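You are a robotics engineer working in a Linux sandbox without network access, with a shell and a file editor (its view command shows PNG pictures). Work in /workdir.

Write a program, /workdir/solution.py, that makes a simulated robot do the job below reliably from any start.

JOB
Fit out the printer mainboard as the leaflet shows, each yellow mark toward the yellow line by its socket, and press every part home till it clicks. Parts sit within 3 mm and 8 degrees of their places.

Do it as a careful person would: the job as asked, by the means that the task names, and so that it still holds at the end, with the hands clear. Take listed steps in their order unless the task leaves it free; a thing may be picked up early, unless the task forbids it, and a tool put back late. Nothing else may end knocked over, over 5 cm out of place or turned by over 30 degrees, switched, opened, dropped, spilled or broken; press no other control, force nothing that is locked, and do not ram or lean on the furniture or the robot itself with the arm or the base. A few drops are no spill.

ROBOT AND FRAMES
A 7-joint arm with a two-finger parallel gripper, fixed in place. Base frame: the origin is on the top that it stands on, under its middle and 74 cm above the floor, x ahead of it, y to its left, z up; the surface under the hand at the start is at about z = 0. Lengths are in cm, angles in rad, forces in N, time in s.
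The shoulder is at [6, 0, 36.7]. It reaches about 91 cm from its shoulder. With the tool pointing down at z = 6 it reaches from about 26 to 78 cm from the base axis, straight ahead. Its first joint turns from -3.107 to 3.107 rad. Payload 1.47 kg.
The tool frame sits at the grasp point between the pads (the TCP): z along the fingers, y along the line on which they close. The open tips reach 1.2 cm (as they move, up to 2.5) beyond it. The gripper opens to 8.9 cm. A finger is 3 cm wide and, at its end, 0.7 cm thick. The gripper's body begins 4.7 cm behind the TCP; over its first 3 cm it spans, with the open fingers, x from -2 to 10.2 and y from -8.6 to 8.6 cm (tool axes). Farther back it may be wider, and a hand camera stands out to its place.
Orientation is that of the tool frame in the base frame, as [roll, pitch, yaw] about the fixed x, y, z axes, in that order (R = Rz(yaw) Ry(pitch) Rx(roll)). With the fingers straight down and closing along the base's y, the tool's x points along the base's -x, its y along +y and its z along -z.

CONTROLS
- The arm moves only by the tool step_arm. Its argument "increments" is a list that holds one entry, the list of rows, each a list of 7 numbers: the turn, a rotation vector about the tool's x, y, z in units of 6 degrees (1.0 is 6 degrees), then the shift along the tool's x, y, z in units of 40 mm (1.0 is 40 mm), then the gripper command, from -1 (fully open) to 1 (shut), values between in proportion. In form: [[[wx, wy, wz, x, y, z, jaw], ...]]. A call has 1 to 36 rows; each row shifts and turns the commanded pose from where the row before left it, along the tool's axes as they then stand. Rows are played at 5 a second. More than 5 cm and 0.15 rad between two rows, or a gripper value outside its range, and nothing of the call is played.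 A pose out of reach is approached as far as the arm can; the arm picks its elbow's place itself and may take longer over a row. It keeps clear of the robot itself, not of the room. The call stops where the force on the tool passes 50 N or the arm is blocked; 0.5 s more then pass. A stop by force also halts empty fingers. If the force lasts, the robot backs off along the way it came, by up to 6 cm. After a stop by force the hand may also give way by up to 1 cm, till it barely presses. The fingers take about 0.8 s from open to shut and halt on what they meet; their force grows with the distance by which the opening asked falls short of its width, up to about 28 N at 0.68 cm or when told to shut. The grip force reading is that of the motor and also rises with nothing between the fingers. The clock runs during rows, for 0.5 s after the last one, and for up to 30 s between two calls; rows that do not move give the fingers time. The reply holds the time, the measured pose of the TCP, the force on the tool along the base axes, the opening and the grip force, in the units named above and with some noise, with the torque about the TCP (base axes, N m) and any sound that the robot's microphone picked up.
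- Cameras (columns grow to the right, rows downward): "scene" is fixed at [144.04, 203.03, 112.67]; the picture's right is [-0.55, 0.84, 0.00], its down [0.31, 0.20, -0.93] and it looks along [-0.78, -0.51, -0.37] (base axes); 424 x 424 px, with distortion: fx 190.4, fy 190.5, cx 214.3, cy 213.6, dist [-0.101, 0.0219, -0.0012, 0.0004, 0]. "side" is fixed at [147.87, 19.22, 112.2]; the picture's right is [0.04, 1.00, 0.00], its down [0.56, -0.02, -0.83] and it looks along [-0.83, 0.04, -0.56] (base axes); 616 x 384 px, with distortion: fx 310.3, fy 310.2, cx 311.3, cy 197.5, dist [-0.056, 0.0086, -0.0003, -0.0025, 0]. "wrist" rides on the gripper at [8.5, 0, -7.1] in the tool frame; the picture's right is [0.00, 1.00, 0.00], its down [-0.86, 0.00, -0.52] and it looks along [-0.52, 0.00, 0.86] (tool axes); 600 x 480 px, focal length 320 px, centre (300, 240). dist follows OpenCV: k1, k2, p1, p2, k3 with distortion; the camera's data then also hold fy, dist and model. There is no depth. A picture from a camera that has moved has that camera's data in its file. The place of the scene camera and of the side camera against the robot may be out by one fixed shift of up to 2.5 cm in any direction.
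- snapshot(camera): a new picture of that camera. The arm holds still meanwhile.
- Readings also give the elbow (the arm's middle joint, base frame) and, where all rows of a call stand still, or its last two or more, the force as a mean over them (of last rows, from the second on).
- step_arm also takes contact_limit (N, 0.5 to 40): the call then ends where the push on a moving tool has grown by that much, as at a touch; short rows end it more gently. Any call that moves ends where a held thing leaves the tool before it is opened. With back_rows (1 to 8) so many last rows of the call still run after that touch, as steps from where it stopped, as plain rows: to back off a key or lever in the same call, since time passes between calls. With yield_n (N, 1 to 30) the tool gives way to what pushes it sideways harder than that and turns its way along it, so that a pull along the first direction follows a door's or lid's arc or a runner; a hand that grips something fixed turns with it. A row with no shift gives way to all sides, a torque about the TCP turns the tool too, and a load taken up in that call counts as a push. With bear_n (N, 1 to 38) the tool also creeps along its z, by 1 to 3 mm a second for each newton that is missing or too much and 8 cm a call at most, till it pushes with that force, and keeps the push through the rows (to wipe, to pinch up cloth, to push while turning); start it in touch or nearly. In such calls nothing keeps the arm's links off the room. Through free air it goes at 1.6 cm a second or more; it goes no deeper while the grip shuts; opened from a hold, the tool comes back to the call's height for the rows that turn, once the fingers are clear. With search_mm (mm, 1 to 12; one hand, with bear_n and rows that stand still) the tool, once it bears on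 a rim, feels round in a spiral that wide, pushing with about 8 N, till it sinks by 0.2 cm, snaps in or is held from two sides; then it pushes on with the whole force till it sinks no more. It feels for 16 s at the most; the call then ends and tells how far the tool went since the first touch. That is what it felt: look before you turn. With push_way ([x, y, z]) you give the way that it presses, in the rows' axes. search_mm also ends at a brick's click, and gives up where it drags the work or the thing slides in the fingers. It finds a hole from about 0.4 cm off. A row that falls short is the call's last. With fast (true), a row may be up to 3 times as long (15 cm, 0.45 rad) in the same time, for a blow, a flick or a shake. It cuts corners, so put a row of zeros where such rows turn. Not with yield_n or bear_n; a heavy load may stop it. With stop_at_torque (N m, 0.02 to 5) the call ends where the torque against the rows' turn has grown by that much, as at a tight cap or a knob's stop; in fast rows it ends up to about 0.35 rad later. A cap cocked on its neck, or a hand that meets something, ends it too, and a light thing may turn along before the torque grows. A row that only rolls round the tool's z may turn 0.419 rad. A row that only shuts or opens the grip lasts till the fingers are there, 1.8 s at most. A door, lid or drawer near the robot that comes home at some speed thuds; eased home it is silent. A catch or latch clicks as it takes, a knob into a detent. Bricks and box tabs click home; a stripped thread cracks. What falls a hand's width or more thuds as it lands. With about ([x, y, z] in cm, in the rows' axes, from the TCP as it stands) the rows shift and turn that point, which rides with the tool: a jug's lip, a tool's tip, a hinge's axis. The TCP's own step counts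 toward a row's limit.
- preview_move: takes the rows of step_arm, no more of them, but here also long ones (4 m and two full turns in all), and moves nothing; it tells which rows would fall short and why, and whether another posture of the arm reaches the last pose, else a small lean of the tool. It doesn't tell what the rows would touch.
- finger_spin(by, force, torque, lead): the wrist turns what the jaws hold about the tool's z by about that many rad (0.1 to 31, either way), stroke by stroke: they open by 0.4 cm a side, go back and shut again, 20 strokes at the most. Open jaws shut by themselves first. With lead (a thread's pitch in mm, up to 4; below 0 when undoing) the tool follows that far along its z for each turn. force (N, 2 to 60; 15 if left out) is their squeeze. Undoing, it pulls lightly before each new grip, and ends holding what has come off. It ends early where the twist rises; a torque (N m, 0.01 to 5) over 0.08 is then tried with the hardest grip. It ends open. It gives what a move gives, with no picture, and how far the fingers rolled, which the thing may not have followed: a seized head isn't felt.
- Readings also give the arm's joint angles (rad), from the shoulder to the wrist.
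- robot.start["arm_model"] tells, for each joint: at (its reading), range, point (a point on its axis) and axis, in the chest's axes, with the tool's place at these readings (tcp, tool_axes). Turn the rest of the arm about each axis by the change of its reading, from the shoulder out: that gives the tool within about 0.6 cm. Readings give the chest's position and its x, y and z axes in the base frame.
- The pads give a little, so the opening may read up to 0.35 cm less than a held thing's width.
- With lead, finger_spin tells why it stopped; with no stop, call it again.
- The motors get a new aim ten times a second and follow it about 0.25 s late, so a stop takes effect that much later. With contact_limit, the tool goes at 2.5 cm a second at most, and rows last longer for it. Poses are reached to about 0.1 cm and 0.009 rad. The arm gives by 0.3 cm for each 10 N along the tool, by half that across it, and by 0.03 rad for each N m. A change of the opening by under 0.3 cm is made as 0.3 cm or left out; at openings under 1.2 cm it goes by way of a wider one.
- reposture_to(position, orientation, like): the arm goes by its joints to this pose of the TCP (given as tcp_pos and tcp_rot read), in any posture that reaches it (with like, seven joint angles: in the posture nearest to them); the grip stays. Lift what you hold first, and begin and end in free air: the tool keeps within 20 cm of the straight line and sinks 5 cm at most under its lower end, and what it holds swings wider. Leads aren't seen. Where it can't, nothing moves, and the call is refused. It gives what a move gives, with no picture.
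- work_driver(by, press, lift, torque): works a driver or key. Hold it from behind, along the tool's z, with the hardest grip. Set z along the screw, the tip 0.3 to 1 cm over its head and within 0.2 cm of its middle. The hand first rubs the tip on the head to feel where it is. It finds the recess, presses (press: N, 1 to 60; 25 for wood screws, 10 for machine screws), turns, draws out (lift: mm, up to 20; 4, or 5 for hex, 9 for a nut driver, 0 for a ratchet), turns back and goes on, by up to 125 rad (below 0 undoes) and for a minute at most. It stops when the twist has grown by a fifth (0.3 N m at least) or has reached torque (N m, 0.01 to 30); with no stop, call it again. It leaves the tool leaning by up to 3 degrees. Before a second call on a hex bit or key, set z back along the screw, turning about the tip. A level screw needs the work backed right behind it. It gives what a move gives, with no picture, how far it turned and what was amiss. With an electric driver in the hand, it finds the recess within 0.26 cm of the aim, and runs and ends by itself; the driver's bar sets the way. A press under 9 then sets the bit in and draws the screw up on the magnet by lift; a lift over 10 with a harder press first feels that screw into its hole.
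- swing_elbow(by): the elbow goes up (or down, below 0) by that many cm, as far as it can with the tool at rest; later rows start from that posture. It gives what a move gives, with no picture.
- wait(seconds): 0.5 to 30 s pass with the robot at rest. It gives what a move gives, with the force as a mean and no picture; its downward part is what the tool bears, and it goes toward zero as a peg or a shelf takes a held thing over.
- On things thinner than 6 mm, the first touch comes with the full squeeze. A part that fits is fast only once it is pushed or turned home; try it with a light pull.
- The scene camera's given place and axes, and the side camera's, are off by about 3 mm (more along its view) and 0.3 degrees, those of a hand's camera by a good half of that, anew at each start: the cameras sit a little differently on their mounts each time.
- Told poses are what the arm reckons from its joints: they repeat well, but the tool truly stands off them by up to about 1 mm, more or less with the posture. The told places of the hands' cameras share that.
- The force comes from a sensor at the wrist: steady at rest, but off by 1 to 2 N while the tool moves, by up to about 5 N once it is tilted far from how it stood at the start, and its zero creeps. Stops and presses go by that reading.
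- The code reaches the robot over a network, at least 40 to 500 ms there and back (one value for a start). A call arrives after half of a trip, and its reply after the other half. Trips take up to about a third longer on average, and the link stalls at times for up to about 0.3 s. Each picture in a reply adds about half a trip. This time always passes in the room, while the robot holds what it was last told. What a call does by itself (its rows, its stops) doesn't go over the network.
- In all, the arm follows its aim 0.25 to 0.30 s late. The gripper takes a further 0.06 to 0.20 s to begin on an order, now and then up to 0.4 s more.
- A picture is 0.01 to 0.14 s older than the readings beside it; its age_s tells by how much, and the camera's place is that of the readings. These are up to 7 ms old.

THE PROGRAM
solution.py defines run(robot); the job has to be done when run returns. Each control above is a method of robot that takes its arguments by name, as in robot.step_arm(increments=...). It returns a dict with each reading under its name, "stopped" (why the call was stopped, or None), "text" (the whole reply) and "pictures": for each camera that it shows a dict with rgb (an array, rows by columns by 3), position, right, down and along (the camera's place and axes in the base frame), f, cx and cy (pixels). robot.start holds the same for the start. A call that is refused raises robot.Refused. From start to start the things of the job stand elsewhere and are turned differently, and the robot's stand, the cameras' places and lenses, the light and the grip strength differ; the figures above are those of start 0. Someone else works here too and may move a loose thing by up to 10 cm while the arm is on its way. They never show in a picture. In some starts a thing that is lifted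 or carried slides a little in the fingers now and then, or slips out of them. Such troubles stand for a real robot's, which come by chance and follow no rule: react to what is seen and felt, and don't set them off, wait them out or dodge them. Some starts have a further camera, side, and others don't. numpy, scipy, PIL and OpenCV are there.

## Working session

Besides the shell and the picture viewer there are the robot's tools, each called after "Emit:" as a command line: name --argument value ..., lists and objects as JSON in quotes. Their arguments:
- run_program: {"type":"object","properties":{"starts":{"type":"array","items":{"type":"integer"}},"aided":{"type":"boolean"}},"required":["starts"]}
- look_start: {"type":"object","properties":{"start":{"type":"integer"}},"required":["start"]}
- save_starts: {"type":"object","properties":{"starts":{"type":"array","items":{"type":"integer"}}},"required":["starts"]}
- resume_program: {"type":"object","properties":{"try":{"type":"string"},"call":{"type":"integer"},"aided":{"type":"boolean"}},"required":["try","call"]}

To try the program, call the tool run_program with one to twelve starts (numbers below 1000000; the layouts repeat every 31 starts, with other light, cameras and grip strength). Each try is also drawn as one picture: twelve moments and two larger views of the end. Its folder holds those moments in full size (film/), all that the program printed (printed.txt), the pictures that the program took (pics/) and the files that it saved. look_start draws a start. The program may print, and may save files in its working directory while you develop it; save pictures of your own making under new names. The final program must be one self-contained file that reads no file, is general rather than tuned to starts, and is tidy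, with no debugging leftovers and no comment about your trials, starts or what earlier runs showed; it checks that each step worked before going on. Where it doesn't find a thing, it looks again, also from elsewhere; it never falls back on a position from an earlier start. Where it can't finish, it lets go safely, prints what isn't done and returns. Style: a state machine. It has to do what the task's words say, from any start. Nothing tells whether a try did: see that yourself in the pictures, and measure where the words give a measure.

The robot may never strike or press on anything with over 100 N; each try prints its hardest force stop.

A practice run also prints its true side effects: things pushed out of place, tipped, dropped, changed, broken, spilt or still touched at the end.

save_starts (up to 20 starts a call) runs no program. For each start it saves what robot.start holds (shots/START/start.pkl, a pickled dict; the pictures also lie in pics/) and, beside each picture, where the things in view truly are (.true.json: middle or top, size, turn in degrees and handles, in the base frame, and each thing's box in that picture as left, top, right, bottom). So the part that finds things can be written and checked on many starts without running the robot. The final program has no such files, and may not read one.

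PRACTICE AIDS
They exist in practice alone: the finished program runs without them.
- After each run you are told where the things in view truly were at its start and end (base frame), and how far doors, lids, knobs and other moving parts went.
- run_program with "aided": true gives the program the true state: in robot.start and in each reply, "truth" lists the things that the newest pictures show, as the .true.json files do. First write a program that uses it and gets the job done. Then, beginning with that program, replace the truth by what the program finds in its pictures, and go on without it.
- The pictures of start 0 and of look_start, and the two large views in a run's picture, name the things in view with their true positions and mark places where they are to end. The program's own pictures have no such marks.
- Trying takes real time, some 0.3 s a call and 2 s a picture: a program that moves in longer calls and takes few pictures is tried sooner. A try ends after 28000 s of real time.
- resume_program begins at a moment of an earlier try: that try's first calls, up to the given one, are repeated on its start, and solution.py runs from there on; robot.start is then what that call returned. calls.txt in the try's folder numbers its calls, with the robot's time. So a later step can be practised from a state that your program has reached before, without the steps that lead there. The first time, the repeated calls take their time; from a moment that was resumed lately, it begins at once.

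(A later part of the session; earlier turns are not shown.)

View /tmp/m0.png

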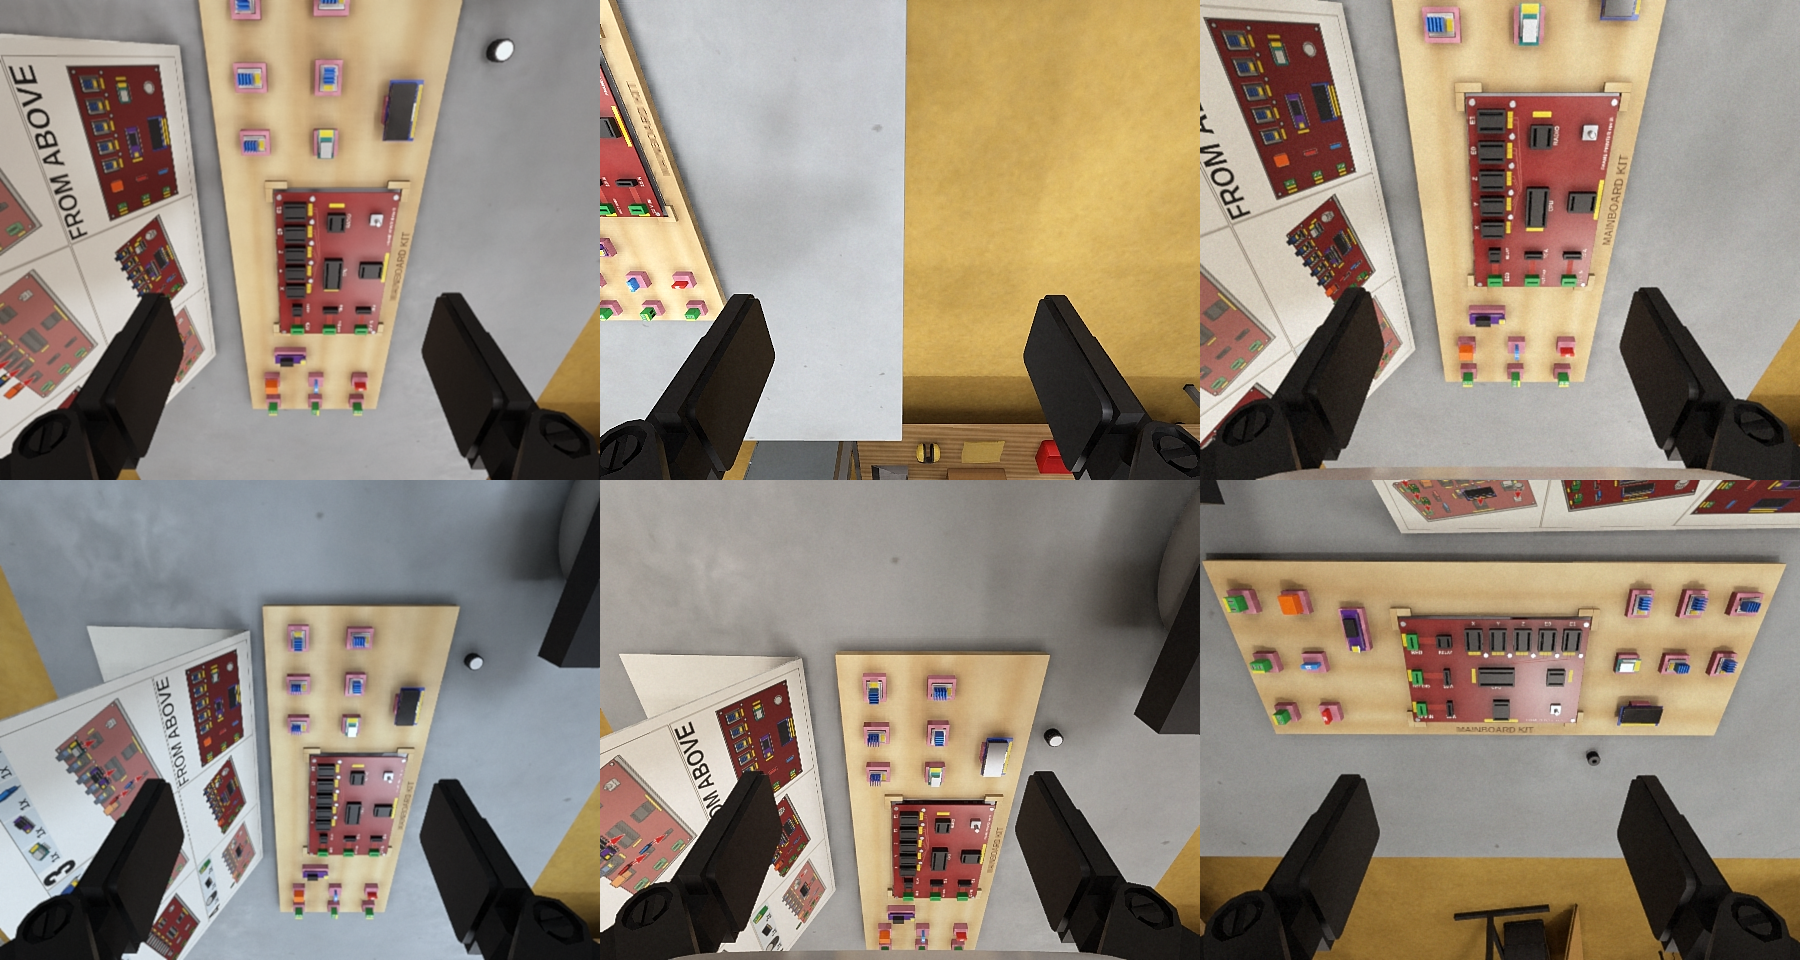

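View /tmp/m1.png

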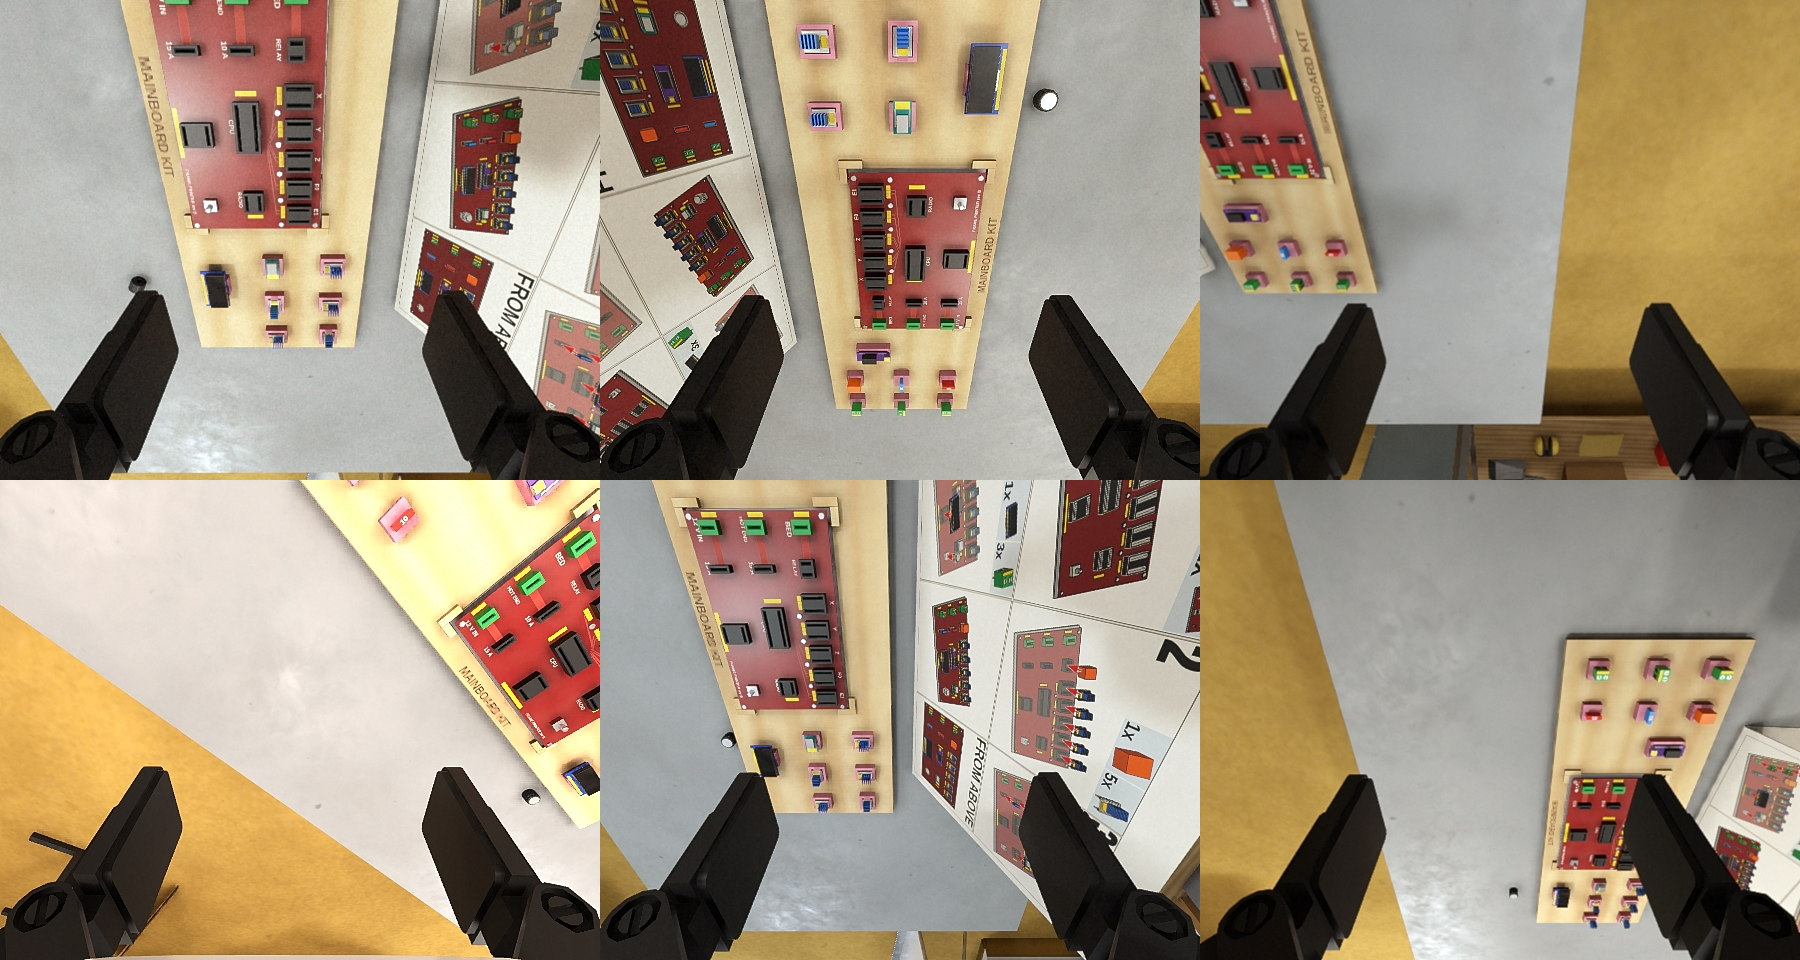

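```bash
cd /workdir; cat > /tmp/b.py <<'E'
import pickle, json, numpy as np, cv2
for s in range(31):
    th={}
    for c in ['scene','wrist','side']:
        for t in json.load(open(f'shots/{s}/pics/000_{c}.true.json'))['things']:
            th[(t['name'],tuple(t['centre']))]=t
    T=list(th.values())
    mb=[t for t in T if t['name']=='printer mainboard']
    sc=[t for t in T if t['name']=='screen module']
    if mb: c=np.array(mb[0]['centre'][:2]); y=mb[0]['yaw']
    else:
        y=sc[0]['yaw']; a=np.radians(y); R=np.array([[np.cos(a),-np.sin(a)],[np.sin(a),np.cos(a)]])
        c=np.array(sc[0]['centre'][:2])-R@[19,-5.5]
    a=np.radians(y); R=np.array([[np.cos(a),-np.sin(a)],[np.sin(a),np.cos(a)]])
    out=[]
    for t in T:
        p=R.T@(np.array(t['centre'][:2])-c)
        if t['name'] in('menu wheel','mainboard leaflet'): out.append((t['name'][-7:],p.round(1).tolist(),t['centre'],t['yaw'],t['tilt'],t['size'] if 'wheel' in t['name'] else ''))
        if s in (0,5,12): print('     ',t['name'],p.round(2),(t['yaw']-y+180)%360-180, {k:v for k,v in t.items() if k not in ('name','centre','yaw','box')})
    print(s,c.round(1),y,out)
E
python3 /tmp/b.py
```

```text
      stepper driver [16.   8.5] 0.0 {'size': [1.5, 2.0, 2.2], 'tilt': 0, 'foot_top_z': [1.8, 4.0]}
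      stepper driver [21.8  8.5] 0.0 {'size': [1.5, 2.0, 2.2], 'tilt': 0, 'foot_top_z': [1.8, 4.0]}
      stepper driver [27.6  8.5] 90.0 {'size': [1.5, 2.0, 2.2], 'tilt': 0, 'foot_top_z': [1.8, 4.0]}
      stepper driver [21.8  1.5] -90.0 {'size': [1.5, 2.0, 2.2], 'tilt': 0, 'foot_top_z': [1.8, 4.0]}
      stepper driver [27.6  1.5] 0.0 {'size': [1.5, 2.0, 2.2], 'tilt': 0, 'foot_top_z': [1.8, 4.0]}
      plug-in relay [-21.8   8.5] 0.0 {'size': [1.6, 1.9, 2.1], 'tilt': 0, 'foot_top_z': [1.9, 4.0]}
      red fuse [-21.8  -5.5] 0.0 {'size': [0.6, 1.9, 1.9], 'tilt': 0, 'foot_top_z': [1.9, 3.8]}
      blue fuse [-21.8   1.5] 90.0 {'size': [0.6, 1.9, 1.9], 'tilt': 0, 'foot_top_z': [1.9, 3.8]}
      purple processor module [-16.    5.4] 90.0 {'size': [4.7, 1.8, 1.8], 'tilt': 0, 'foot_top_z': [1.8, 3.6]}
      teal radio module [16.   1.5] 0.0 {'size': [2.8, 1.6, 1.6], 'tilt': 0, 'foot_top_z': [1.8, 3.4]}
      green terminal plug [-27.6   8.5] 0.0 {'size': [1.2, 1.5, 2.2], 'tilt': 0, 'foot_top_z': [1.9, 4.1]}
      green terminal plug [-27.6   1.5] 90.0 {'size': [1.2, 1.5, 2.2], 'tilt': 0, 'foot_top_z': [1.9, 4.1]}
      green terminal plug [-27.6  -5.6] 0.0 {'size': [1.2, 1.5, 2.2], 'tilt': 0, 'foot_top_z': [1.9, 4.1]}
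      screen module [19.  -5.5] 0.0 {'size': [5.4, 3.0, 1.6], 'tilt': 0, 'foot_top_z': [1.8, 3.4]}
      menu wheel [ 23.9 -14.1] -127.0 {'size': [1.8, 1.8, 1.5], 'tilt': 0, 'foot_top_z': [0.0, 1.5]}
      printer mainboard [0. 0.] 0.0 {'size': [22.0, 14.0, 2.8], 'tilt': 0, 'foot_top_z': [1.4, 4.2]}
0 [ 46. -24.] -180.0 [('u wheel', [23.9, -14.1], [22.1, -9.9, 0.8], 53.0, 0, [1.8, 1.8, 1.5])]
1 [ 46. -29.] -180.0 []
2 [ 46. -29.] -180.0 [('leaflet', [-3.5, 26.3], [49.5, -55.3, 13.3], -180.0, 0, '')]
3 [ 41. -29.] -180.0 [('u wheel', [24.3, -13.1], [16.7, -15.9, 0.8], 170.0, 0, [1.8, 1.8, 1.5]), ('leaflet', [7.3, 24.4], [33.7, -53.4, 13.3], 179.0, 0, '')]
4 [ 41. -29.] -180.0 [('u wheel', [20.4, -12.7], [20.6, -16.3, 0.8], -176.0, 0, [1.8, 1.8, 1.5]), ('leaflet', [9.5, 26.1], [31.5, -55.1, 13.3], 179.0, 0, '')]
      stepper driver [16.   8.5] 0.0 {'size': [1.5, 2.0, 2.2], 'tilt': 0, 'foot_top_z': [1.8, 4.0]}
      stepper driver [21.8  8.5] 0.0 {'size': [1.5, 2.0, 2.2], 'tilt': 0, 'foot_top_z': [1.8, 4.0]}
      stepper driver [27.6  8.5] 90.0 {'size': [1.5, 2.0, 2.2], 'tilt': 0, 'foot_top_z': [1.8, 4.0]}
      stepper driver [21.8  1.5] -90.0 {'size': [1.5, 2.0, 2.2], 'tilt': 0, 'foot_top_z': [1.8, 4.0]}
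      stepper driver [27.6  1.5] 0.0 {'size': [1.5, 2.0, 2.2], 'tilt': 0, 'foot_top_z': [1.8, 4.0]}
      plug-in relay [-21.8   8.5] 0.0 {'size': [1.6, 1.9, 2.1], 'tilt': 0, 'foot_top_z': [1.9, 4.0]}
      red fuse [-21.8  -5.5] 0.0 {'size': [0.6, 1.9, 1.9], 'tilt': 0, 'foot_top_z': [1.9, 3.8]}
      blue fuse [-21.8   1.5] 90.0 {'size': [0.6, 1.9, 1.9], 'tilt': 0, 'foot_top_z': [1.9, 3.8]}
      purple processor module [-16.    5.5] 90.0 {'size': [4.7, 1.8, 1.8], 'tilt': 0, 'foot_top_z': [1.8, 3.6]}
      teal radio module [16.   1.5] 0.0 {'size': [2.8, 1.6, 1.6], 'tilt': 0, 'foot_top_z': [1.8, 3.4]}
      green terminal plug [-27.6   8.5] 0.0 {'size': [1.2, 1.5, 2.2], 'tilt': 0, 'foot_top_z': [1.9, 4.1]}
      green terminal plug [-27.6   1.5] 90.0 {'size': [1.2, 1.5, 2.2], 'tilt': 0, 'foot_top_z': [1.9, 4.1]}
      green terminal plug [-27.6  -5.5] 0.0 {'size': [1.2, 1.5, 2.2], 'tilt': 0, 'foot_top_z': [1.9, 4.1]}
      screen module [19.  -5.5] 0.0 {'size': [5.4, 3.0, 1.6], 'tilt': 0, 'foot_top_z': [1.8, 3.4]}
      menu wheel [ 14.7 -14.1] 77.0 {'size': [1.8, 1.8, 1.5], 'tilt': 180, 'foot_top_z': [0.0, 1.5]}
      printer mainboard [0. 0.] 0.0 {'size': [22.0, 14.0, 2.8], 'tilt': 0, 'foot_top_z': [1.4, 4.2]}
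5 [31. 44.] 90.0 [('u wheel', [14.7, -14.1], [45.1, 58.7, 0.8], 167.0, 180, [1.8, 1.8, 1.5])]
6 [ 44. -31.] 0.0 [('u wheel', [19.9, -16.0], [63.9, -47.0, 0.9], -120.0, 90, [1.8, 1.8, 1.5]), ('leaflet', [2.9, 26.2], [46.9, -4.8, 13.3], 2.0, 0, '')]
7 [ 46. -24.] -180.0 [('u wheel', [17.2, -11.8], [28.8, -12.2, 0.8], 17.0, 0, [1.8, 1.8, 1.5]), ('leaflet', [5.6, 26.1], [40.4, -50.1, 13.3], 179.0, 0, '')]
8 [ 41. -24.] -180.0 []
9 [53.   9.2] 45.0 [('u wheel', [19.9, -11.8], [75.4, 14.9, 0.8], 114.0, 0, [1.8, 1.8, 1.5])]
10 [ 44. -31.] 0.0 [('u wheel', [16.7, -10.8], [60.7, -41.8, 0.8], -119.0, 0, [1.8, 1.8, 1.5]), ('leaflet', [2.2, 25.2], [46.2, -5.8, 13.3], 0.0, 0, '')]
11 [ 44. -31.] 0.0 [('u wheel', [20.9, -14.6], [64.9, -45.6, 0.8], -61.0, 0, [1.8, 1.8, 1.5])]
      stepper driver [15.98  8.49] 0.0 {'size': [1.5, 2.0, 2.2], 'tilt': 0, 'foot_top_z': [1.8, 4.0]}
      stepper driver [21.78  8.49] 0.0 {'size': [1.5, 2.0, 2.2], 'tilt': 0, 'foot_top_z': [1.8, 4.0]}
      stepper driver [21.85  1.48] -90.0 {'size': [1.5, 2.0, 2.2], 'tilt': 0, 'foot_top_z': [1.8, 4.0]}
      stepper driver [27.65  1.48] 0.0 {'size': [1.5, 2.0, 2.2], 'tilt': 0, 'foot_top_z': [1.8, 4.0]}
      plug-in relay [-21.78   8.49] 0.0 {'size': [1.6, 1.9, 2.1], 'tilt': 0, 'foot_top_z': [1.9, 4.0]}
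      red fuse [-21.78  -5.52] 0.0 {'size': [0.6, 1.9, 1.9], 'tilt': 0, 'foot_top_z': [1.9, 3.8]}
      blue fuse [-21.71   1.48] 90.0 {'size': [0.6, 1.9, 1.9], 'tilt': 0, 'foot_top_z': [1.9, 3.8]}
      purple processor module [-15.98   5.37] 90.0 {'size': [4.7, 1.8, 1.8], 'tilt': 0, 'foot_top_z': [1.8, 3.6]}
      teal radio module [16.05  1.48] 0.0 {'size': [2.8, 1.6, 1.6], 'tilt': 0, 'foot_top_z': [1.8, 3.4]}
      green terminal plug [-27.58   8.49] 0.0 {'size': [1.2, 1.5, 2.2], 'tilt': 0, 'foot_top_z': [1.9, 4.1]}
      green terminal plug [-27.58   1.41] 90.0 {'size': [1.2, 1.5, 2.2], 'tilt': 0, 'foot_top_z': [1.9, 4.1]}
      green terminal plug [-27.58  -5.52] 0.0 {'size': [1.2, 1.5, 2.2], 'tilt': 0, 'foot_top_z': [1.9, 4.1]}
      screen module [19.02 -5.44] 0.0 {'size': [5.4, 3.0, 1.6], 'tilt': 0, 'foot_top_z': [1.8, 3.4]}
      menu wheel [ 21.78 -10.61] -60.0 {'size': [1.8, 1.8, 1.5], 'tilt': 0, 'foot_top_z': [0.0, 1.5]}
      mainboard leaflet [-1.06 25.53] 0.0 {'size': [42.0, 19.3, 26.5], 'tilt': 0, 'foot_top_z': [0.0, 26.5]}
      printer mainboard [0. 0.] 0.0 {'size': [22.0, 14.0, 2.8], 'tilt': 0, 'foot_top_z': [1.4, 4.2]}
12 [53.   9.2] 45.0 [('u wheel', [21.8, -10.6], [75.9, 17.1, 0.8], -15.0, 0, [1.8, 1.8, 1.5]), ('leaflet', [-1.1, 25.5], [34.2, 26.5, 13.3], 45.0, 0, '')]
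13 [ 41. -19.] -180.0 []
14 [ 46. -29.] -180.0 [('u wheel', [17.0, -10.6], [29.0, -18.4, 0.8], 46.0, 0, [1.8, 1.8, 1.5])]
15 [ 36. -24.] -180.0 []
16 [ 41. -24.] -180.0 [('leaflet', [4.9, 25.6], [36.1, -49.6, 13.3], -177.0, 0, '')]
17 [ 41. -24.] -180.0 [('leaflet', [1.6, 24.1], [39.4, -48.1, 13.3], 180.0, 0, '')]
18 [53.   9.2] 45.0 [('u wheel', [15.1, -10.7], [71.2, 12.3, 0.8], 139.0, 0, [1.8, 1.8, 1.5])]
19 [53.   9.2] 45.0 [('u wheel', [24.3, -9.4], [76.8, 19.7, 2.2], 61.0, 0, [1.8, 1.8, 1.5]), ('leaflet', [-6.6, 25.4], [30.4, 22.5, 13.3], 43.0, 0, '')]
20 [ 46. -19.] -180.0 [('u wheel', [15.1, -12.9], [30.9, -6.1, 0.8], -4.0, 0, [1.8, 1.8, 1.5]), ('leaflet', [0.4, 26.1], [45.6, -45.1, 13.3], -175.0, 0, '')]
21 [ 41. -29.] -180.0 [('leaflet', [-1.8, 23.9], [42.8, -52.9, 13.3], 179.0, 0, '')]
22 [ 36. -29.] -180.0 [('u wheel', [17.7, -9.2], [18.3, -19.8, 2.2], 174.0, 0, [1.8, 1.8, 1.5]), ('leaflet', [2.8, 24.9], [33.2, -53.9, 13.3], -179.0, 0, '')]
23 [ 46. -24.] -180.0 [('u wheel', [27.3, -2.8], [18.7, -21.2, 2.2], -110.0, 0, [1.8, 1.8, 1.5]), ('leaflet', [2.6, 25.4], [43.4, -49.4, 13.3], -179.0, 0, '')]
24 [31. 44.] 90.0 []
25 [53.   9.2] 45.0 [('u wheel', [17.6, -11.4], [73.5, 13.6, 0.8], -45.0, 0, [1.8, 1.8, 1.5]), ('leaflet', [-1.3, 26.0], [33.7, 26.6, 13.3], 40.0, 0, '')]
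26 [ 46. -29.] -180.0 [('u wheel', [17.4, -14.3], [28.6, -14.7, 0.8], -49.0, 180, [1.8, 1.8, 1.5]), ('leaflet', [-3.2, 25.6], [49.2, -54.6, 13.3], 175.0, 0, '')]
27 [ 44. -31.] 0.0 [('u wheel', [24.5, -3.0], [68.5, -34.0, 2.2], 14.0, 0, [1.8, 1.8, 1.5]), ('leaflet', [4.1, 25.2], [48.1, -5.8, 13.3], -1.0, 0, '')]
28 [ 36. -24.] -180.0 [('u wheel', [22.0, -9.4], [14.0, -14.6, 2.2], 178.0, 0, [1.8, 1.8, 1.5]), ('leaflet', [-10.4, 25.8], [46.4, -49.8, 13.3], -177.0, 0, '')]
29 [53.   9.3] 45.0 [('u wheel', [26.1, -2.5], [73.2, 26.0, 2.2], -70.0, 0, [1.8, 1.8, 1.5]), ('leaflet', [-1.7, 25.8], [33.5, 26.3, 13.3], 40.0, 0, '')]
30 [ 41. -29.] -180.0 [('leaflet', [-0.4, 23.9], [41.4, -52.9, 13.3], -180.0, 0, '')]
```

Emit:
look_start --start 5

```text
clock: 0.0
tcp_pos: [23.76, 44.48, 32.02]
tcp_rot: [-3.142, 0.0, 3.14]
contact_force: [0.0, 0.0, 0.0]
moment: [0.0, 0.0, 0.0]
opening: 8.89
grip_force: 0.2
joint angles: [1.1, 0.04, 0.093, 2.016, -0.005, 1.087, -1.946]
elbow: [8.51, 5.89, 65.8]
chest position: [0.01, 0.0, 36.71]
chest axes: [[1.0, 0.0, 0.0], [0.0, 1.0, 0.0], [0.0, 0.0, 1.0]]
pictures: runs/003_start5/pics/000_scene.png, runs/003_start5/pics/000_wrist.png, runs/003_start5/pics/000_side.png
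```

View /workdir/runs/003_start5/pics/000_wrist.png

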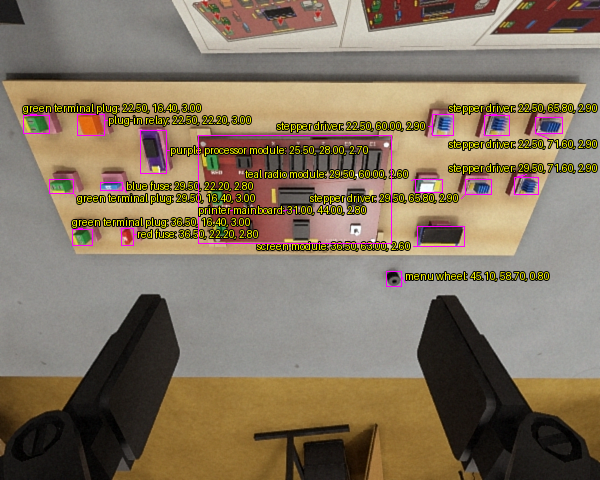

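```bash
cd /workdir; cat > /tmp/c.py <<'E'
import pickle, json, numpy as np, cv2
rows=[]
for s in [1,5,6,9,11,24]:
    d=pickle.load(open(f'shots/{s}/start.pkl','rb'))
    a=d['pictures']['scene']['rgb'][:,:,::-1]; b=d['pictures']['side']['rgb'][:,:,::-1]
    print(s,a.shape,b.shape,d['pictures']['scene']['position'],d['pictures']['side']['position'],d['pictures']['scene']['f'],d['pictures']['side']['f'])
    a=cv2.resize(a,(int(a.shape[1]*384/a.shape[0]),384)); b=cv2.resize(b,(int(b.shape[1]*384/b.shape[0]),384))
    r=np.zeros((384,1000,3),np.uint8); h=np.hstack([a,b])[:,:1000]; r[:,:h.shape[1]]=h
    rows.append(r)
cv2.imwrite('/tmp/m.png',np.vstack([np.hstack(rows[i:i+2]) for i in (0,2,4)]))
for s in range(31):
    d=pickle.load(open(f'shots/{s}/start.pkl','rb'))
    print(s,[(d['pictures'][c]['position'].round().tolist(),d['pictures'][c]['f'],d['pictures'][c]['rgb'].shape[:2]) for c in ('scene','side')], (d['pictures']['wrist']['position']-d['tcp_pos']).round(2), d['pictures']['wrist']['along'])
E
python3 /tmp/c.py
```

```text
1 (424, 424, 3) (384, 616, 3) [166.3  313.09  99.62] [206.02  82.22  90.94] 256.2 380.7
5 (424, 424, 3) (384, 616, 3) [136.95 -67.89 125.8 ] [188.69 409.53  93.69] 215.3 274.3
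6 (424, 424, 3) (384, 616, 3) [ -19.42 -316.04  109.86] [ 358.66 -275.6   149.17] 197.5 293.2
9 (424, 424, 3) (384, 616, 3) [  65.59 -171.92  109.37] [478.2    9.06  88.61] 198.8 436.1
11 (424, 424, 3) (384, 616, 3) [ -32.78 -301.7   116.18] [ 366.53 -290.2   115.74] 199.1 396.6
24 (424, 424, 3) (384, 616, 3) [345.39 332.49  82.81] [352.3  -42.62  90.65] 457.4 332.7
0 [([144.0, 203.0, 113.0], 190.4, (424, 424)), ([148.0, 19.0, 112.0], 310.3, (384, 616))] [-8.6  -0.07  7.01] [ 5.168e-01 -5.000e-04 -8.561e-01]
1 [([166.0, 313.0, 100.0], 256.2, (424, 424)), ([206.0, 82.0, 91.0], 380.7, (384, 616))] [-8.43  0.03  7.02] [ 0.5164 -0.0015 -0.8564]
2 [([146.0, 31.0, 131.0], 238.1, (424, 424)), ([159.0, 224.0, 146.0], 335.3, (384, 616))] [-8.56  0.01  7.04] [ 5.149e-01 -4.000e-04 -8.572e-01]
3 [([155.0, 249.0, 109.0], 226.1, (424, 424)), ([195.0, 38.0, 84.0], 447.5, (384, 616))] [-8.55  0.08  7.02] [ 5.159e-01 -1.000e-04 -8.567e-01]
4 [([157.0, 93.0, 120.0], 207.5, (424, 424)), ([142.0, 185.0, 120.0], 285.7, (384, 616))] [-8.59 -0.05  7.05] [ 5.164e-01  1.000e-04 -8.563e-01]
5 [([137.0, -68.0, 126.0], 215.3, (424, 424)), ([189.0, 410.0, 94.0], 274.3, (384, 616))] [-8.53  0.11  7.  ] [ 5.171e-01 -1.000e-04 -8.559e-01]
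6 [([-19.0, -316.0, 110.0], 197.5, (424, 424)), ([359.0, -276.0, 149.0], 293.2, (384, 616))] [-8.49 -0.06  7.04] [ 5.171e-01  4.000e-04 -8.559e-01]
7 [([130.0, 227.0, 117.0], 192.8, (424, 424)), ([197.0, 35.0, 94.0], 458.9, (384, 616))] [-8.55  0.06  7.03] [ 5.186e-01  1.000e-04 -8.550e-01]
8 [([165.0, 66.0, 81.0], 214.3, (424, 424)), ([237.0, 55.0, 96.0], 497.6, (384, 616))] [-8.53 -0.05  7.04] [ 0.5172 -0.001  -0.8559]
9 [([66.0, -172.0, 109.0], 198.8, (424, 424)), ([478.0, 9.0, 89.0], 436.1, (384, 616))] [-8.47 -0.08  7.01] [ 5.175e-01 -7.000e-04 -8.557e-01]
10 [([408.0, -184.0, 103.0], 182.6, (424, 424)), ([416.0, -293.0, 88.0], 497.6, (384, 616))] [-8.54  0.06  7.02] [ 5.172e-01 -1.000e-04 -8.559e-01]
11 [([-33.0, -302.0, 116.0], 199.1, (424, 424)), ([367.0, -290.0, 116.0], 396.6, (384, 616))] [-8.46 -0.02  7.02] [ 0.5169 -0.0015 -0.8561]
12 [([229.0, -281.0, 81.0], 227.0, (424, 424)), ([28.0, -196.0, 81.0], 379.1, (384, 616))] [-8.55 -0.04  7.04] [ 0.5182 -0.0036 -0.8553]
13 [([111.0, 249.0, 125.0], 195.6, (424, 424)), ([149.0, 165.0, 124.0], 281.5, (384, 616))] [-8.59  0.04  6.99] [ 5.184e-01  4.000e-04 -8.551e-01]
14 [([107.0, 250.0, 124.0], 196.9, (424, 424)), ([201.0, 73.0, 105.0], 391.0, (384, 616))] [-8.54 -0.06  7.02] [ 5.188e-01 -5.000e-04 -8.549e-01]
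15 [([131.0, 194.0, 129.0], 190.6, (424, 424)), ([142.0, 330.0, 112.0], 375.7, (384, 616))] [-8.47 -0.07  7.05] [ 5.175e-01  1.000e-04 -8.557e-01]
16 [([138.0, 205.0, 113.0], 190.4, (424, 424)), ([112.0, 313.0, 91.0], 331.5, (384, 616))] [-8.49  0.07  7.04] [ 5.175e-01  2.000e-04 -8.556e-01]
17 [([126.0, 215.0, 133.0], 195.1, (424, 424)), ([145.0, 36.0, 132.0], 313.3, (384, 616))] [-8.41 -0.04  7.01] [ 0.518   0.0015 -0.8553]
18 [([474.0, 28.0, 101.0], 423.2, (424, 424)), ([446.0, 119.0, 101.0], 310.6, (384, 616))] [-8.47  0.05  7.03] [ 0.5183  0.002  -0.8552]
19 [([211.0, -236.0, 113.0], 197.7, (424, 424)), ([22.0, -173.0, 124.0], 385.5, (384, 616))] [-8.54  0.05  7.01] [ 5.173e-01 -6.000e-04 -8.558e-01]
20 [([172.0, 120.0, 85.0], 198.5, (424, 424)), ([145.0, 213.0, 105.0], 284.8, (384, 616))] [-8.45 -0.11  7.05] [ 0.5147  0.0012 -0.8574]
21 [([164.0, 48.0, 66.0], 228.4, (424, 424)), ([229.0, 301.0, 118.0], 435.5, (384, 616))] [-8.48  0.08  7.02] [ 0.516   0.0016 -0.8566]
22 [([115.0, 236.0, 107.0], 193.6, (424, 424)), ([184.0, 48.0, 117.0], 432.9, (384, 616))] [-8.49  0.09  7.01] [ 5.161e-01 -4.000e-04 -8.565e-01]
23 [([180.0, 172.0, 148.0], 237.1, (424, 424)), ([171.0, 71.0, 78.0], 323.2, (384, 616))] [-8.45 -0.07  7.01] [ 0.5175  0.     -0.8556]
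24 [([345.0, 332.0, 83.0], 457.4, (424, 424)), ([352.0, -43.0, 91.0], 332.7, (384, 616))] [-8.48  0.03  7.05] [ 5.158e-01  8.000e-04 -8.567e-01]
25 [([25.0, -149.0, 66.0], 228.3, (424, 424)), ([91.0, -232.0, 131.0], 354.9, (384, 616))] [-8.49 -0.1   7.01] [ 0.5171  0.0024 -0.8559]
26 [([126.0, 275.0, 144.0], 227.1, (424, 424)), ([189.0, 81.0, 143.0], 384.1, (384, 616))] [-8.53 -0.06  7.02] [ 5.179e-01  3.000e-04 -8.554e-01]
27 [([340.0, -335.0, 94.0], 412.9, (424, 424)), ([-151.0, -164.0, 117.0], 452.6, (384, 616))] [-8.56 -0.04  7.05] [ 0.5165 -0.0014 -0.8563]
28 [([144.0, 322.0, 126.0], 255.6, (424, 424)), ([230.0, 96.0, 121.0], 450.9, (384, 616))] [-8.5   0.07  7.  ] [ 0.5167  0.0013 -0.8563]
29 [([168.0, -221.0, 131.0], 192.8, (424, 424)), ([28.0, -111.0, 131.0], 320.2, (384, 616))] [-8.56 -0.01  7.02] [ 0.5163  0.0015 -0.8565]
30 [([201.0, 105.0, 91.0], 254.6, (424, 424)), ([93.0, 279.0, 84.0], 297.2, (384, 616))] [-8.48 -0.1   7.03] [ 5.170e-01  5.000e-04 -8.559e-01]
```

View /tmp/m.png

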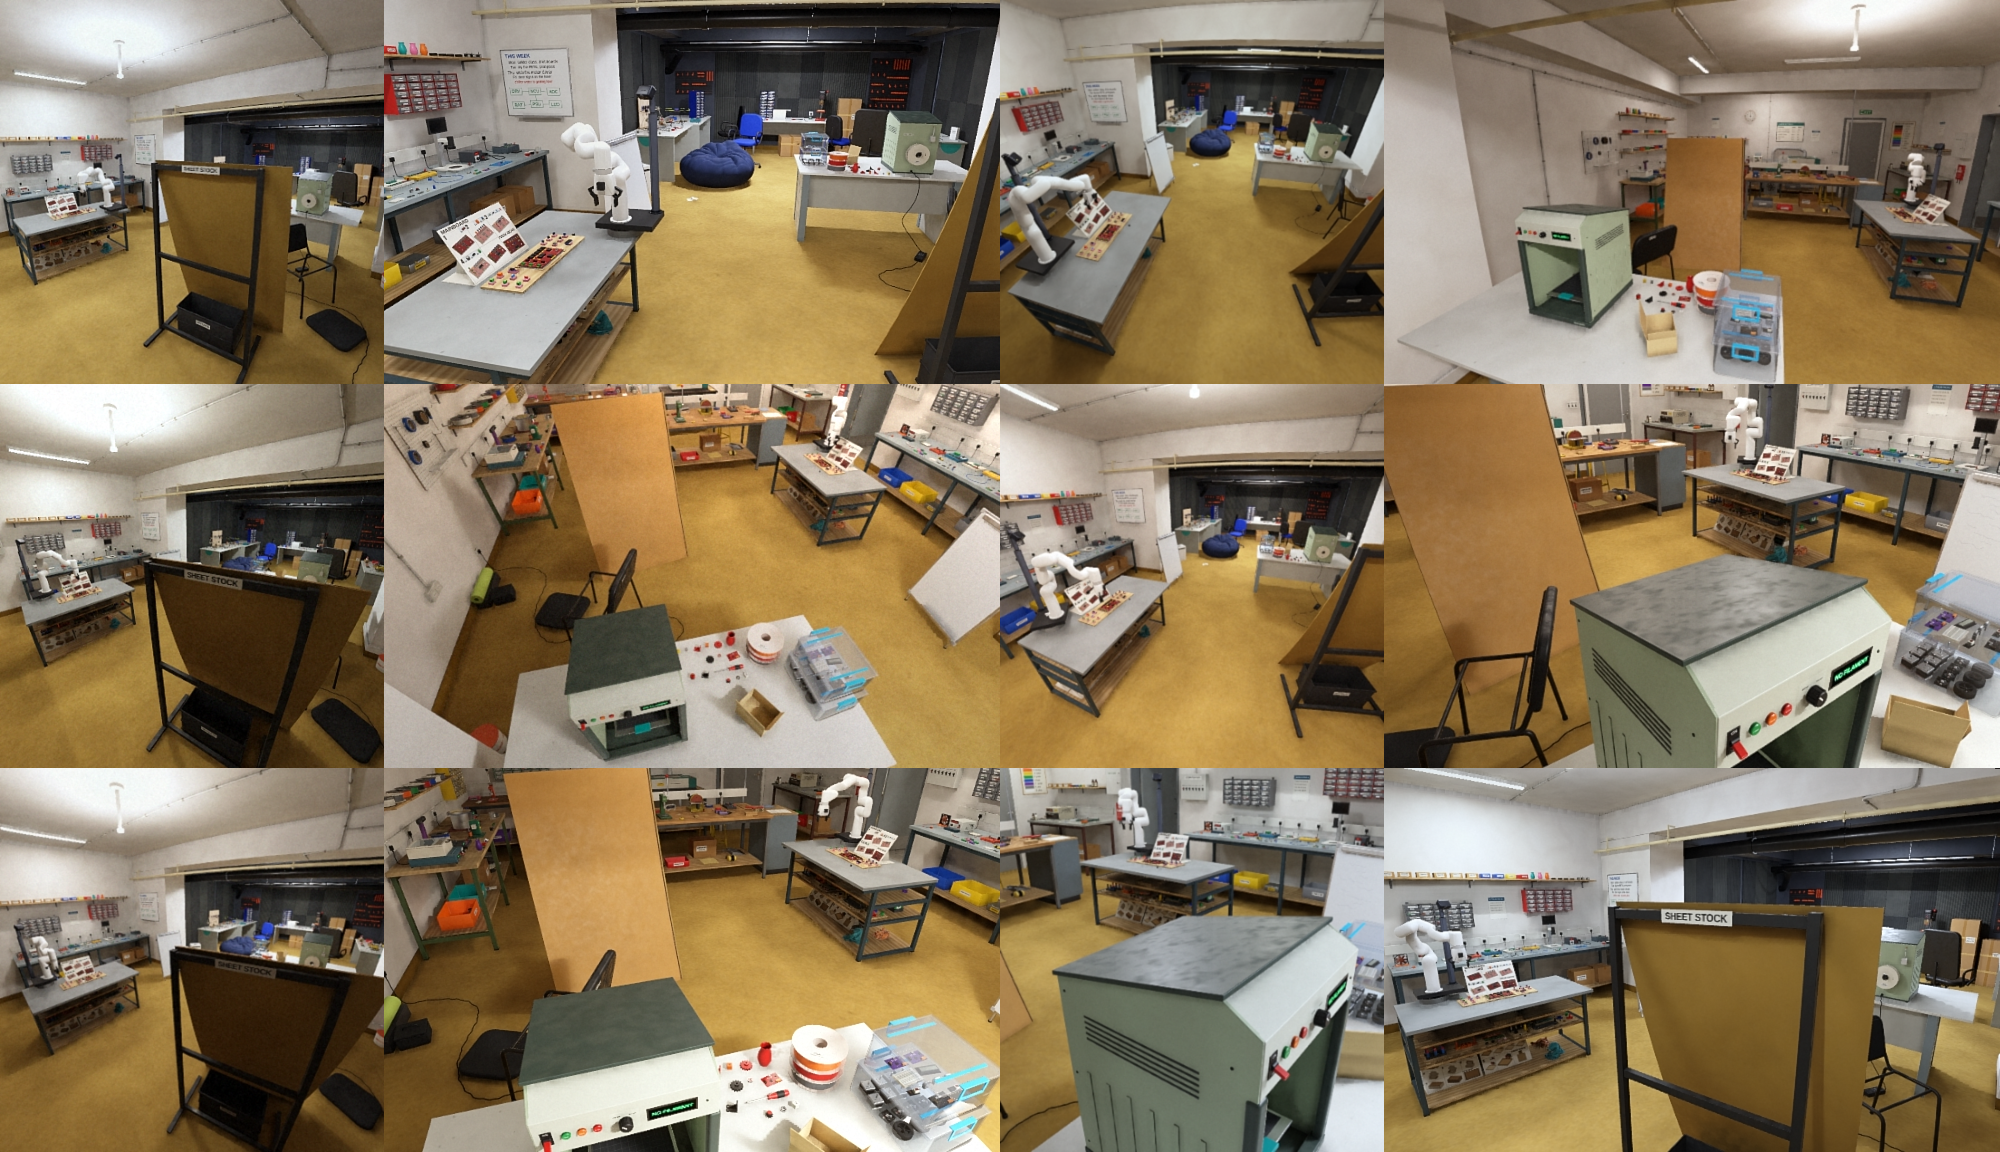

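```bash
mkdir -p /workdir/dev; cd /workdir; cat > dev/base.py <<'E'
import numpy as np, cv2, pickle, time
from scipy.spatial.transform import Rotation as Rot

def down(yaw):
    """Fingers down, tool x along the heading yaw."""
    c,s=np.cos(yaw),np.sin(yaw)
    return np.array([[c,s,0],[s,-c,0],[0,0,-1.]])
def rv(v): return Rot.from_rotvec(v).as_matrix()
class Arm:
    def __init__(s,robot):
        s.r=robot; s.take(robot.start); s.jaw=-1.; s.n=0
    def take(s,d):
        s.d=d; s.p=np.array(d['tcp_pos'],float); s.R=Rot.from_euler('xyz',d['tcp_rot']).as_matrix()
    def rows(s,p0,R0,p,R,jaw,step=4.0,turn=0.14):
        w=Rot.from_matrix(R0.T@R).as_rotvec()
        n=int(max(1,np.ceil(np.linalg.norm(p-p0)/step),np.ceil(np.linalg.norm(w)/turn)))
        out=[]
        for i in range(n):
            Ri=R0@rv(w*i/n)
            out.append([*(w/n/np.radians(6)),*(Ri.T@(p-p0)/n/4),jaw])
        return [[float(x) for x in r] for r in out]
    def go(s,p,R=None,jaw=None,step=4.0,still=0,**kw):
        p=np.array(p,float); R=s.R if R is None else R
        if jaw is not None: s.jaw=jaw
        rows=s.rows(s.p,s.R,p,R,s.jaw,step)+[[0,0,0,0,0,0,s.jaw]]*still
        for i in range(0,len(rows),36):
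            s.take(s.r.step_arm(increments=[rows[i:i+36]],**kw))
        e=Rot.from_matrix(R.T@s.R).as_rotvec()
        print('go',p.round(2),'err',(s.p-p).round(2),e.round(3),'F',s.d['contact_force'],'open',s.d['opening'],s.d['grip_force'],'t',s.d['clock'],s.d['stopped'],list(s.d.get('pictures',{})))
        return s.d
    def snap(s,name=None):
        d=s.r.snapshot(camera='wrist'); s.n+=1
        pickle.dump(d,open(f'snap_{name or s.n}.pkl','wb'))
        return d
E
cat dev/base.py > solution.py; cat >> solution.py <<'E'
def run(robot):
    a=Arm(robot)
    print(robot.start.get('truth'))
    print([x for x in dir(robot) if not x.startswith('_')])
    R=down(np.pi/2)
    a.go([46,-24,30],R); print(a.d['text']); print(a.d.keys())
    a.go([46,-24,30],R)
    d=a.snap(); print(d['text'], d.keys())
    Rt=rv([-np.radians(40),0,0])@R
    a.go([46,-30,32],Rt); a.snap()
    for x in (34,46,58):
        a.go([x,-42,30],Rt); a.snap()
    for x in (58,46,34):
        a.go([x,-35,19],Rt); a.snap()
    a.go([46,-26,20],R)
    for x in (22,30,41,51,62,70):
        a.go([x,-31,9],R); a.snap()
    a.go([46,-24,20],R)
E
```

```text
(no output)
```

Emit:
run_program --starts '[0]' --aided true

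```text
start 0: the program ran to its end; ended at 23 s after 31 calls; force stops 0; side effects: none; picture: runs/004_start0/film.png
truly, at the start (base frame, cm): stepper driver middle [30.0, -32.5, 2.9], turned -180.0 degrees; stepper driver middle [24.2, -32.5, 2.9], turned -180.0 degrees; stepper driver middle [18.4, -32.5, 2.9], turned -90.0 degrees; stepper driver middle [24.2, -25.5, 2.9], turned 90.0 degrees; stepper driver middle [18.4, -25.5, 2.9], turned -180.0 degrees; plug-in relay middle [67.8, -32.5, 3.0], turned -180.0 degrees; red fuse middle [67.8, -18.5, 2.8], turned -180.0 degrees; blue fuse middle [67.8, -25.5, 2.8], turned -90.0 degrees; purple processor module middle [62.0, -29.4, 2.7], turned -90.0 degrees; teal radio module middle [30.0, -25.5, 2.6], turned -180.0 degrees; green terminal plug middle [73.6, -32.5, 3.0], turned -180.0 degrees; green terminal plug middle [73.6, -25.5, 3.0], turned -90.0 degrees; green terminal plug middle [73.6, -18.4, 3.0], turned -180.0 degrees; screen module middle [27.0, -18.5, 2.6], turned -180.0 degrees; menu wheel middle [22.1, -9.9, 0.8], turned 53.0 degrees; printer mainboard middle [46.0, -24.0, 2.8], turned -180.0 degrees
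truly, at the end (base frame, cm): stepper driver middle [30.0, -32.5, 2.9], turned -180.0 degrees; stepper driver middle [24.2, -32.5, 2.9], turned -180.0 degrees; plug-in relay middle [67.8, -32.5, 3.0], turned -180.0 degrees; purple processor module middle [62.0, -29.4, 2.7], turned -90.0 degrees; teal radio module middle [30.0, -25.5, 2.6], turned -180.0 degrees; green terminal plug middle [73.6, -32.5, 3.0], turned -180.0 degrees; green terminal plug middle [73.6, -18.4, 3.0], turned -180.0 degrees; screen module middle [27.0, -18.5, 2.6], turned -180.0 degrees; printer mainboard middle [46.0, -24.0, 2.8], turned -180.0 degrees; mainboard kit board middle [46.0, -25.5, 1.3], turned -180.0 degrees; mainboard leaflet middle [42.1, -49.8, 13.3], turned 177.0 degrees; gift tray middle [46.0, -23.0, -17.5], turned -180.0 degrees
approached as far as the arm can: row 11 (row 11: joint 7 at its end (1 is at the shoulder); short by 0.3 cm and 0.035 rad)
joints allow a turn about the tool's z of: [0.0, -6.283]
chest position: [-0.01, 0.02, 36.7]
chest axes: [[1.0, 0.0, 0.0], [0.0, 1.0, 0.0], [0.0, 0.0, 1.0]]
dict_keys(['stopped', 'text', 'clock', 'tcp_pos', 'tcp_rot', 'contact_force', 'moment', 'opening', 'grip_force', 'joint angles', 'elbow', 'out of reach, approached as far as the arm can', "joints allow a turn about the tool's z of", 'chest position', 'chest axes', 'truth', 'pictures'])
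go [ 46. -24.  30.] err [-1.6  -0.32 -0.36] [ 0.001  0.003 -0.153] F [-0.1, -0.2, 0.2] open 8.88 0.1 t 5.3 None []
taken dict_keys(['stopped', 'text', 'taken', 'truth', 'pictures'])
go [ 46. -30.  32.] err [-1.61  5.71 -2.43] [-0.049  0.694 -0.158] F [0.0, -0.1, 0.1] open 8.88 0.1 t 6.5 None []
go [ 34. -42.  30.] err [-0.03  0.03  0.  ] [-0.002  0.003  0.001] F [-0.4, -0.3, 0.1] open 8.88 0.0 t 8.4 None []
go [ 46. -42.  30.] err [-8.71 -0.05 -0.06] [-0.002  0.     0.003] F [-0.5, 0.1, 0.3] open 8.88 0.0 t 9.5 None []
go [ 58. -42.  30.] err [-20.6   -0.09   0.05] [-0.002 -0.002  0.003] F [0.0, 0.0, -0.1] open 8.88 0.0 t 10.4 None []
go [ 58. -35.  19.] err [-20.59  -7.08  10.94] [-0.002 -0.002  0.004] F [-0.1, -0.2, -0.1] open 8.88 0.0 t 11.3 None []
go [ 46. -35.  19.] err [-8.45 -6.95 10.74] [-0.009 -0.002 -0.003] F [-0.3, 0.0, 0.3] open 8.88 0.0 t 12.3 None []
go [ 34. -35.  19.] err [ 3.11 -5.67  8.88] [-0.005  0.002 -0.016] F [0.0, 0.3, 0.0] open 8.88 0.0 t 13.2 None []
go [ 46. -26.  20.] err [ -8.6  -14.37   7.65] [-0.002 -0.686 -0.017] F [-0.1, -0.5, 0.1] open 8.88 0.0 t 14.1 None []
go [ 22. -31.   9.] err [-0.02  0.02 -0.02] [-0.002  0.002 -0.001] F [-0.4, 0.0, -0.4] open 8.88 0.0 t 16.1 None []
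go [ 30. -31.   9.] err [0.   0.   0.02] [ 0.002 -0.    -0.   ] F [-0.4, -0.4, -0.2] open 8.88 0.0 t 17.4 None []
go [ 41. -31.   9.] err [-2.77  0.01  0.02] [ 0.002 -0.    -0.   ] F [-0.1, -0.1, -0.1] open 8.88 0.0 t 18.8 None []
go [ 51. -31.   9.] err [-11.78   0.04   0.1 ] [-0.011 -0.002 -0.025] F [-0.4, -0.3, 0.0] open 8.88 0.0 t 19.7 None []
go [ 62. -31.   9.] err [-22.31   0.04   0.16] [-0.014  0.002 -0.033] F [-0.2, -0.1, 0.2] open 8.88 0.1 t 20.7 None []
go [ 70. -31.   9.] err [-30.24   0.1    0.17] [-0.012  0.    -0.033] F [-0.3, -0.1, -0.3] open 8.88 0.0 t 21.6 None []
go [ 46. -24.  20.] err [-5.91 -6.4  -9.91] [-0.021  0.002 -0.043] F [0.0, -0.1, -0.1] open 8.88 0.0 t 22.5 None []
```

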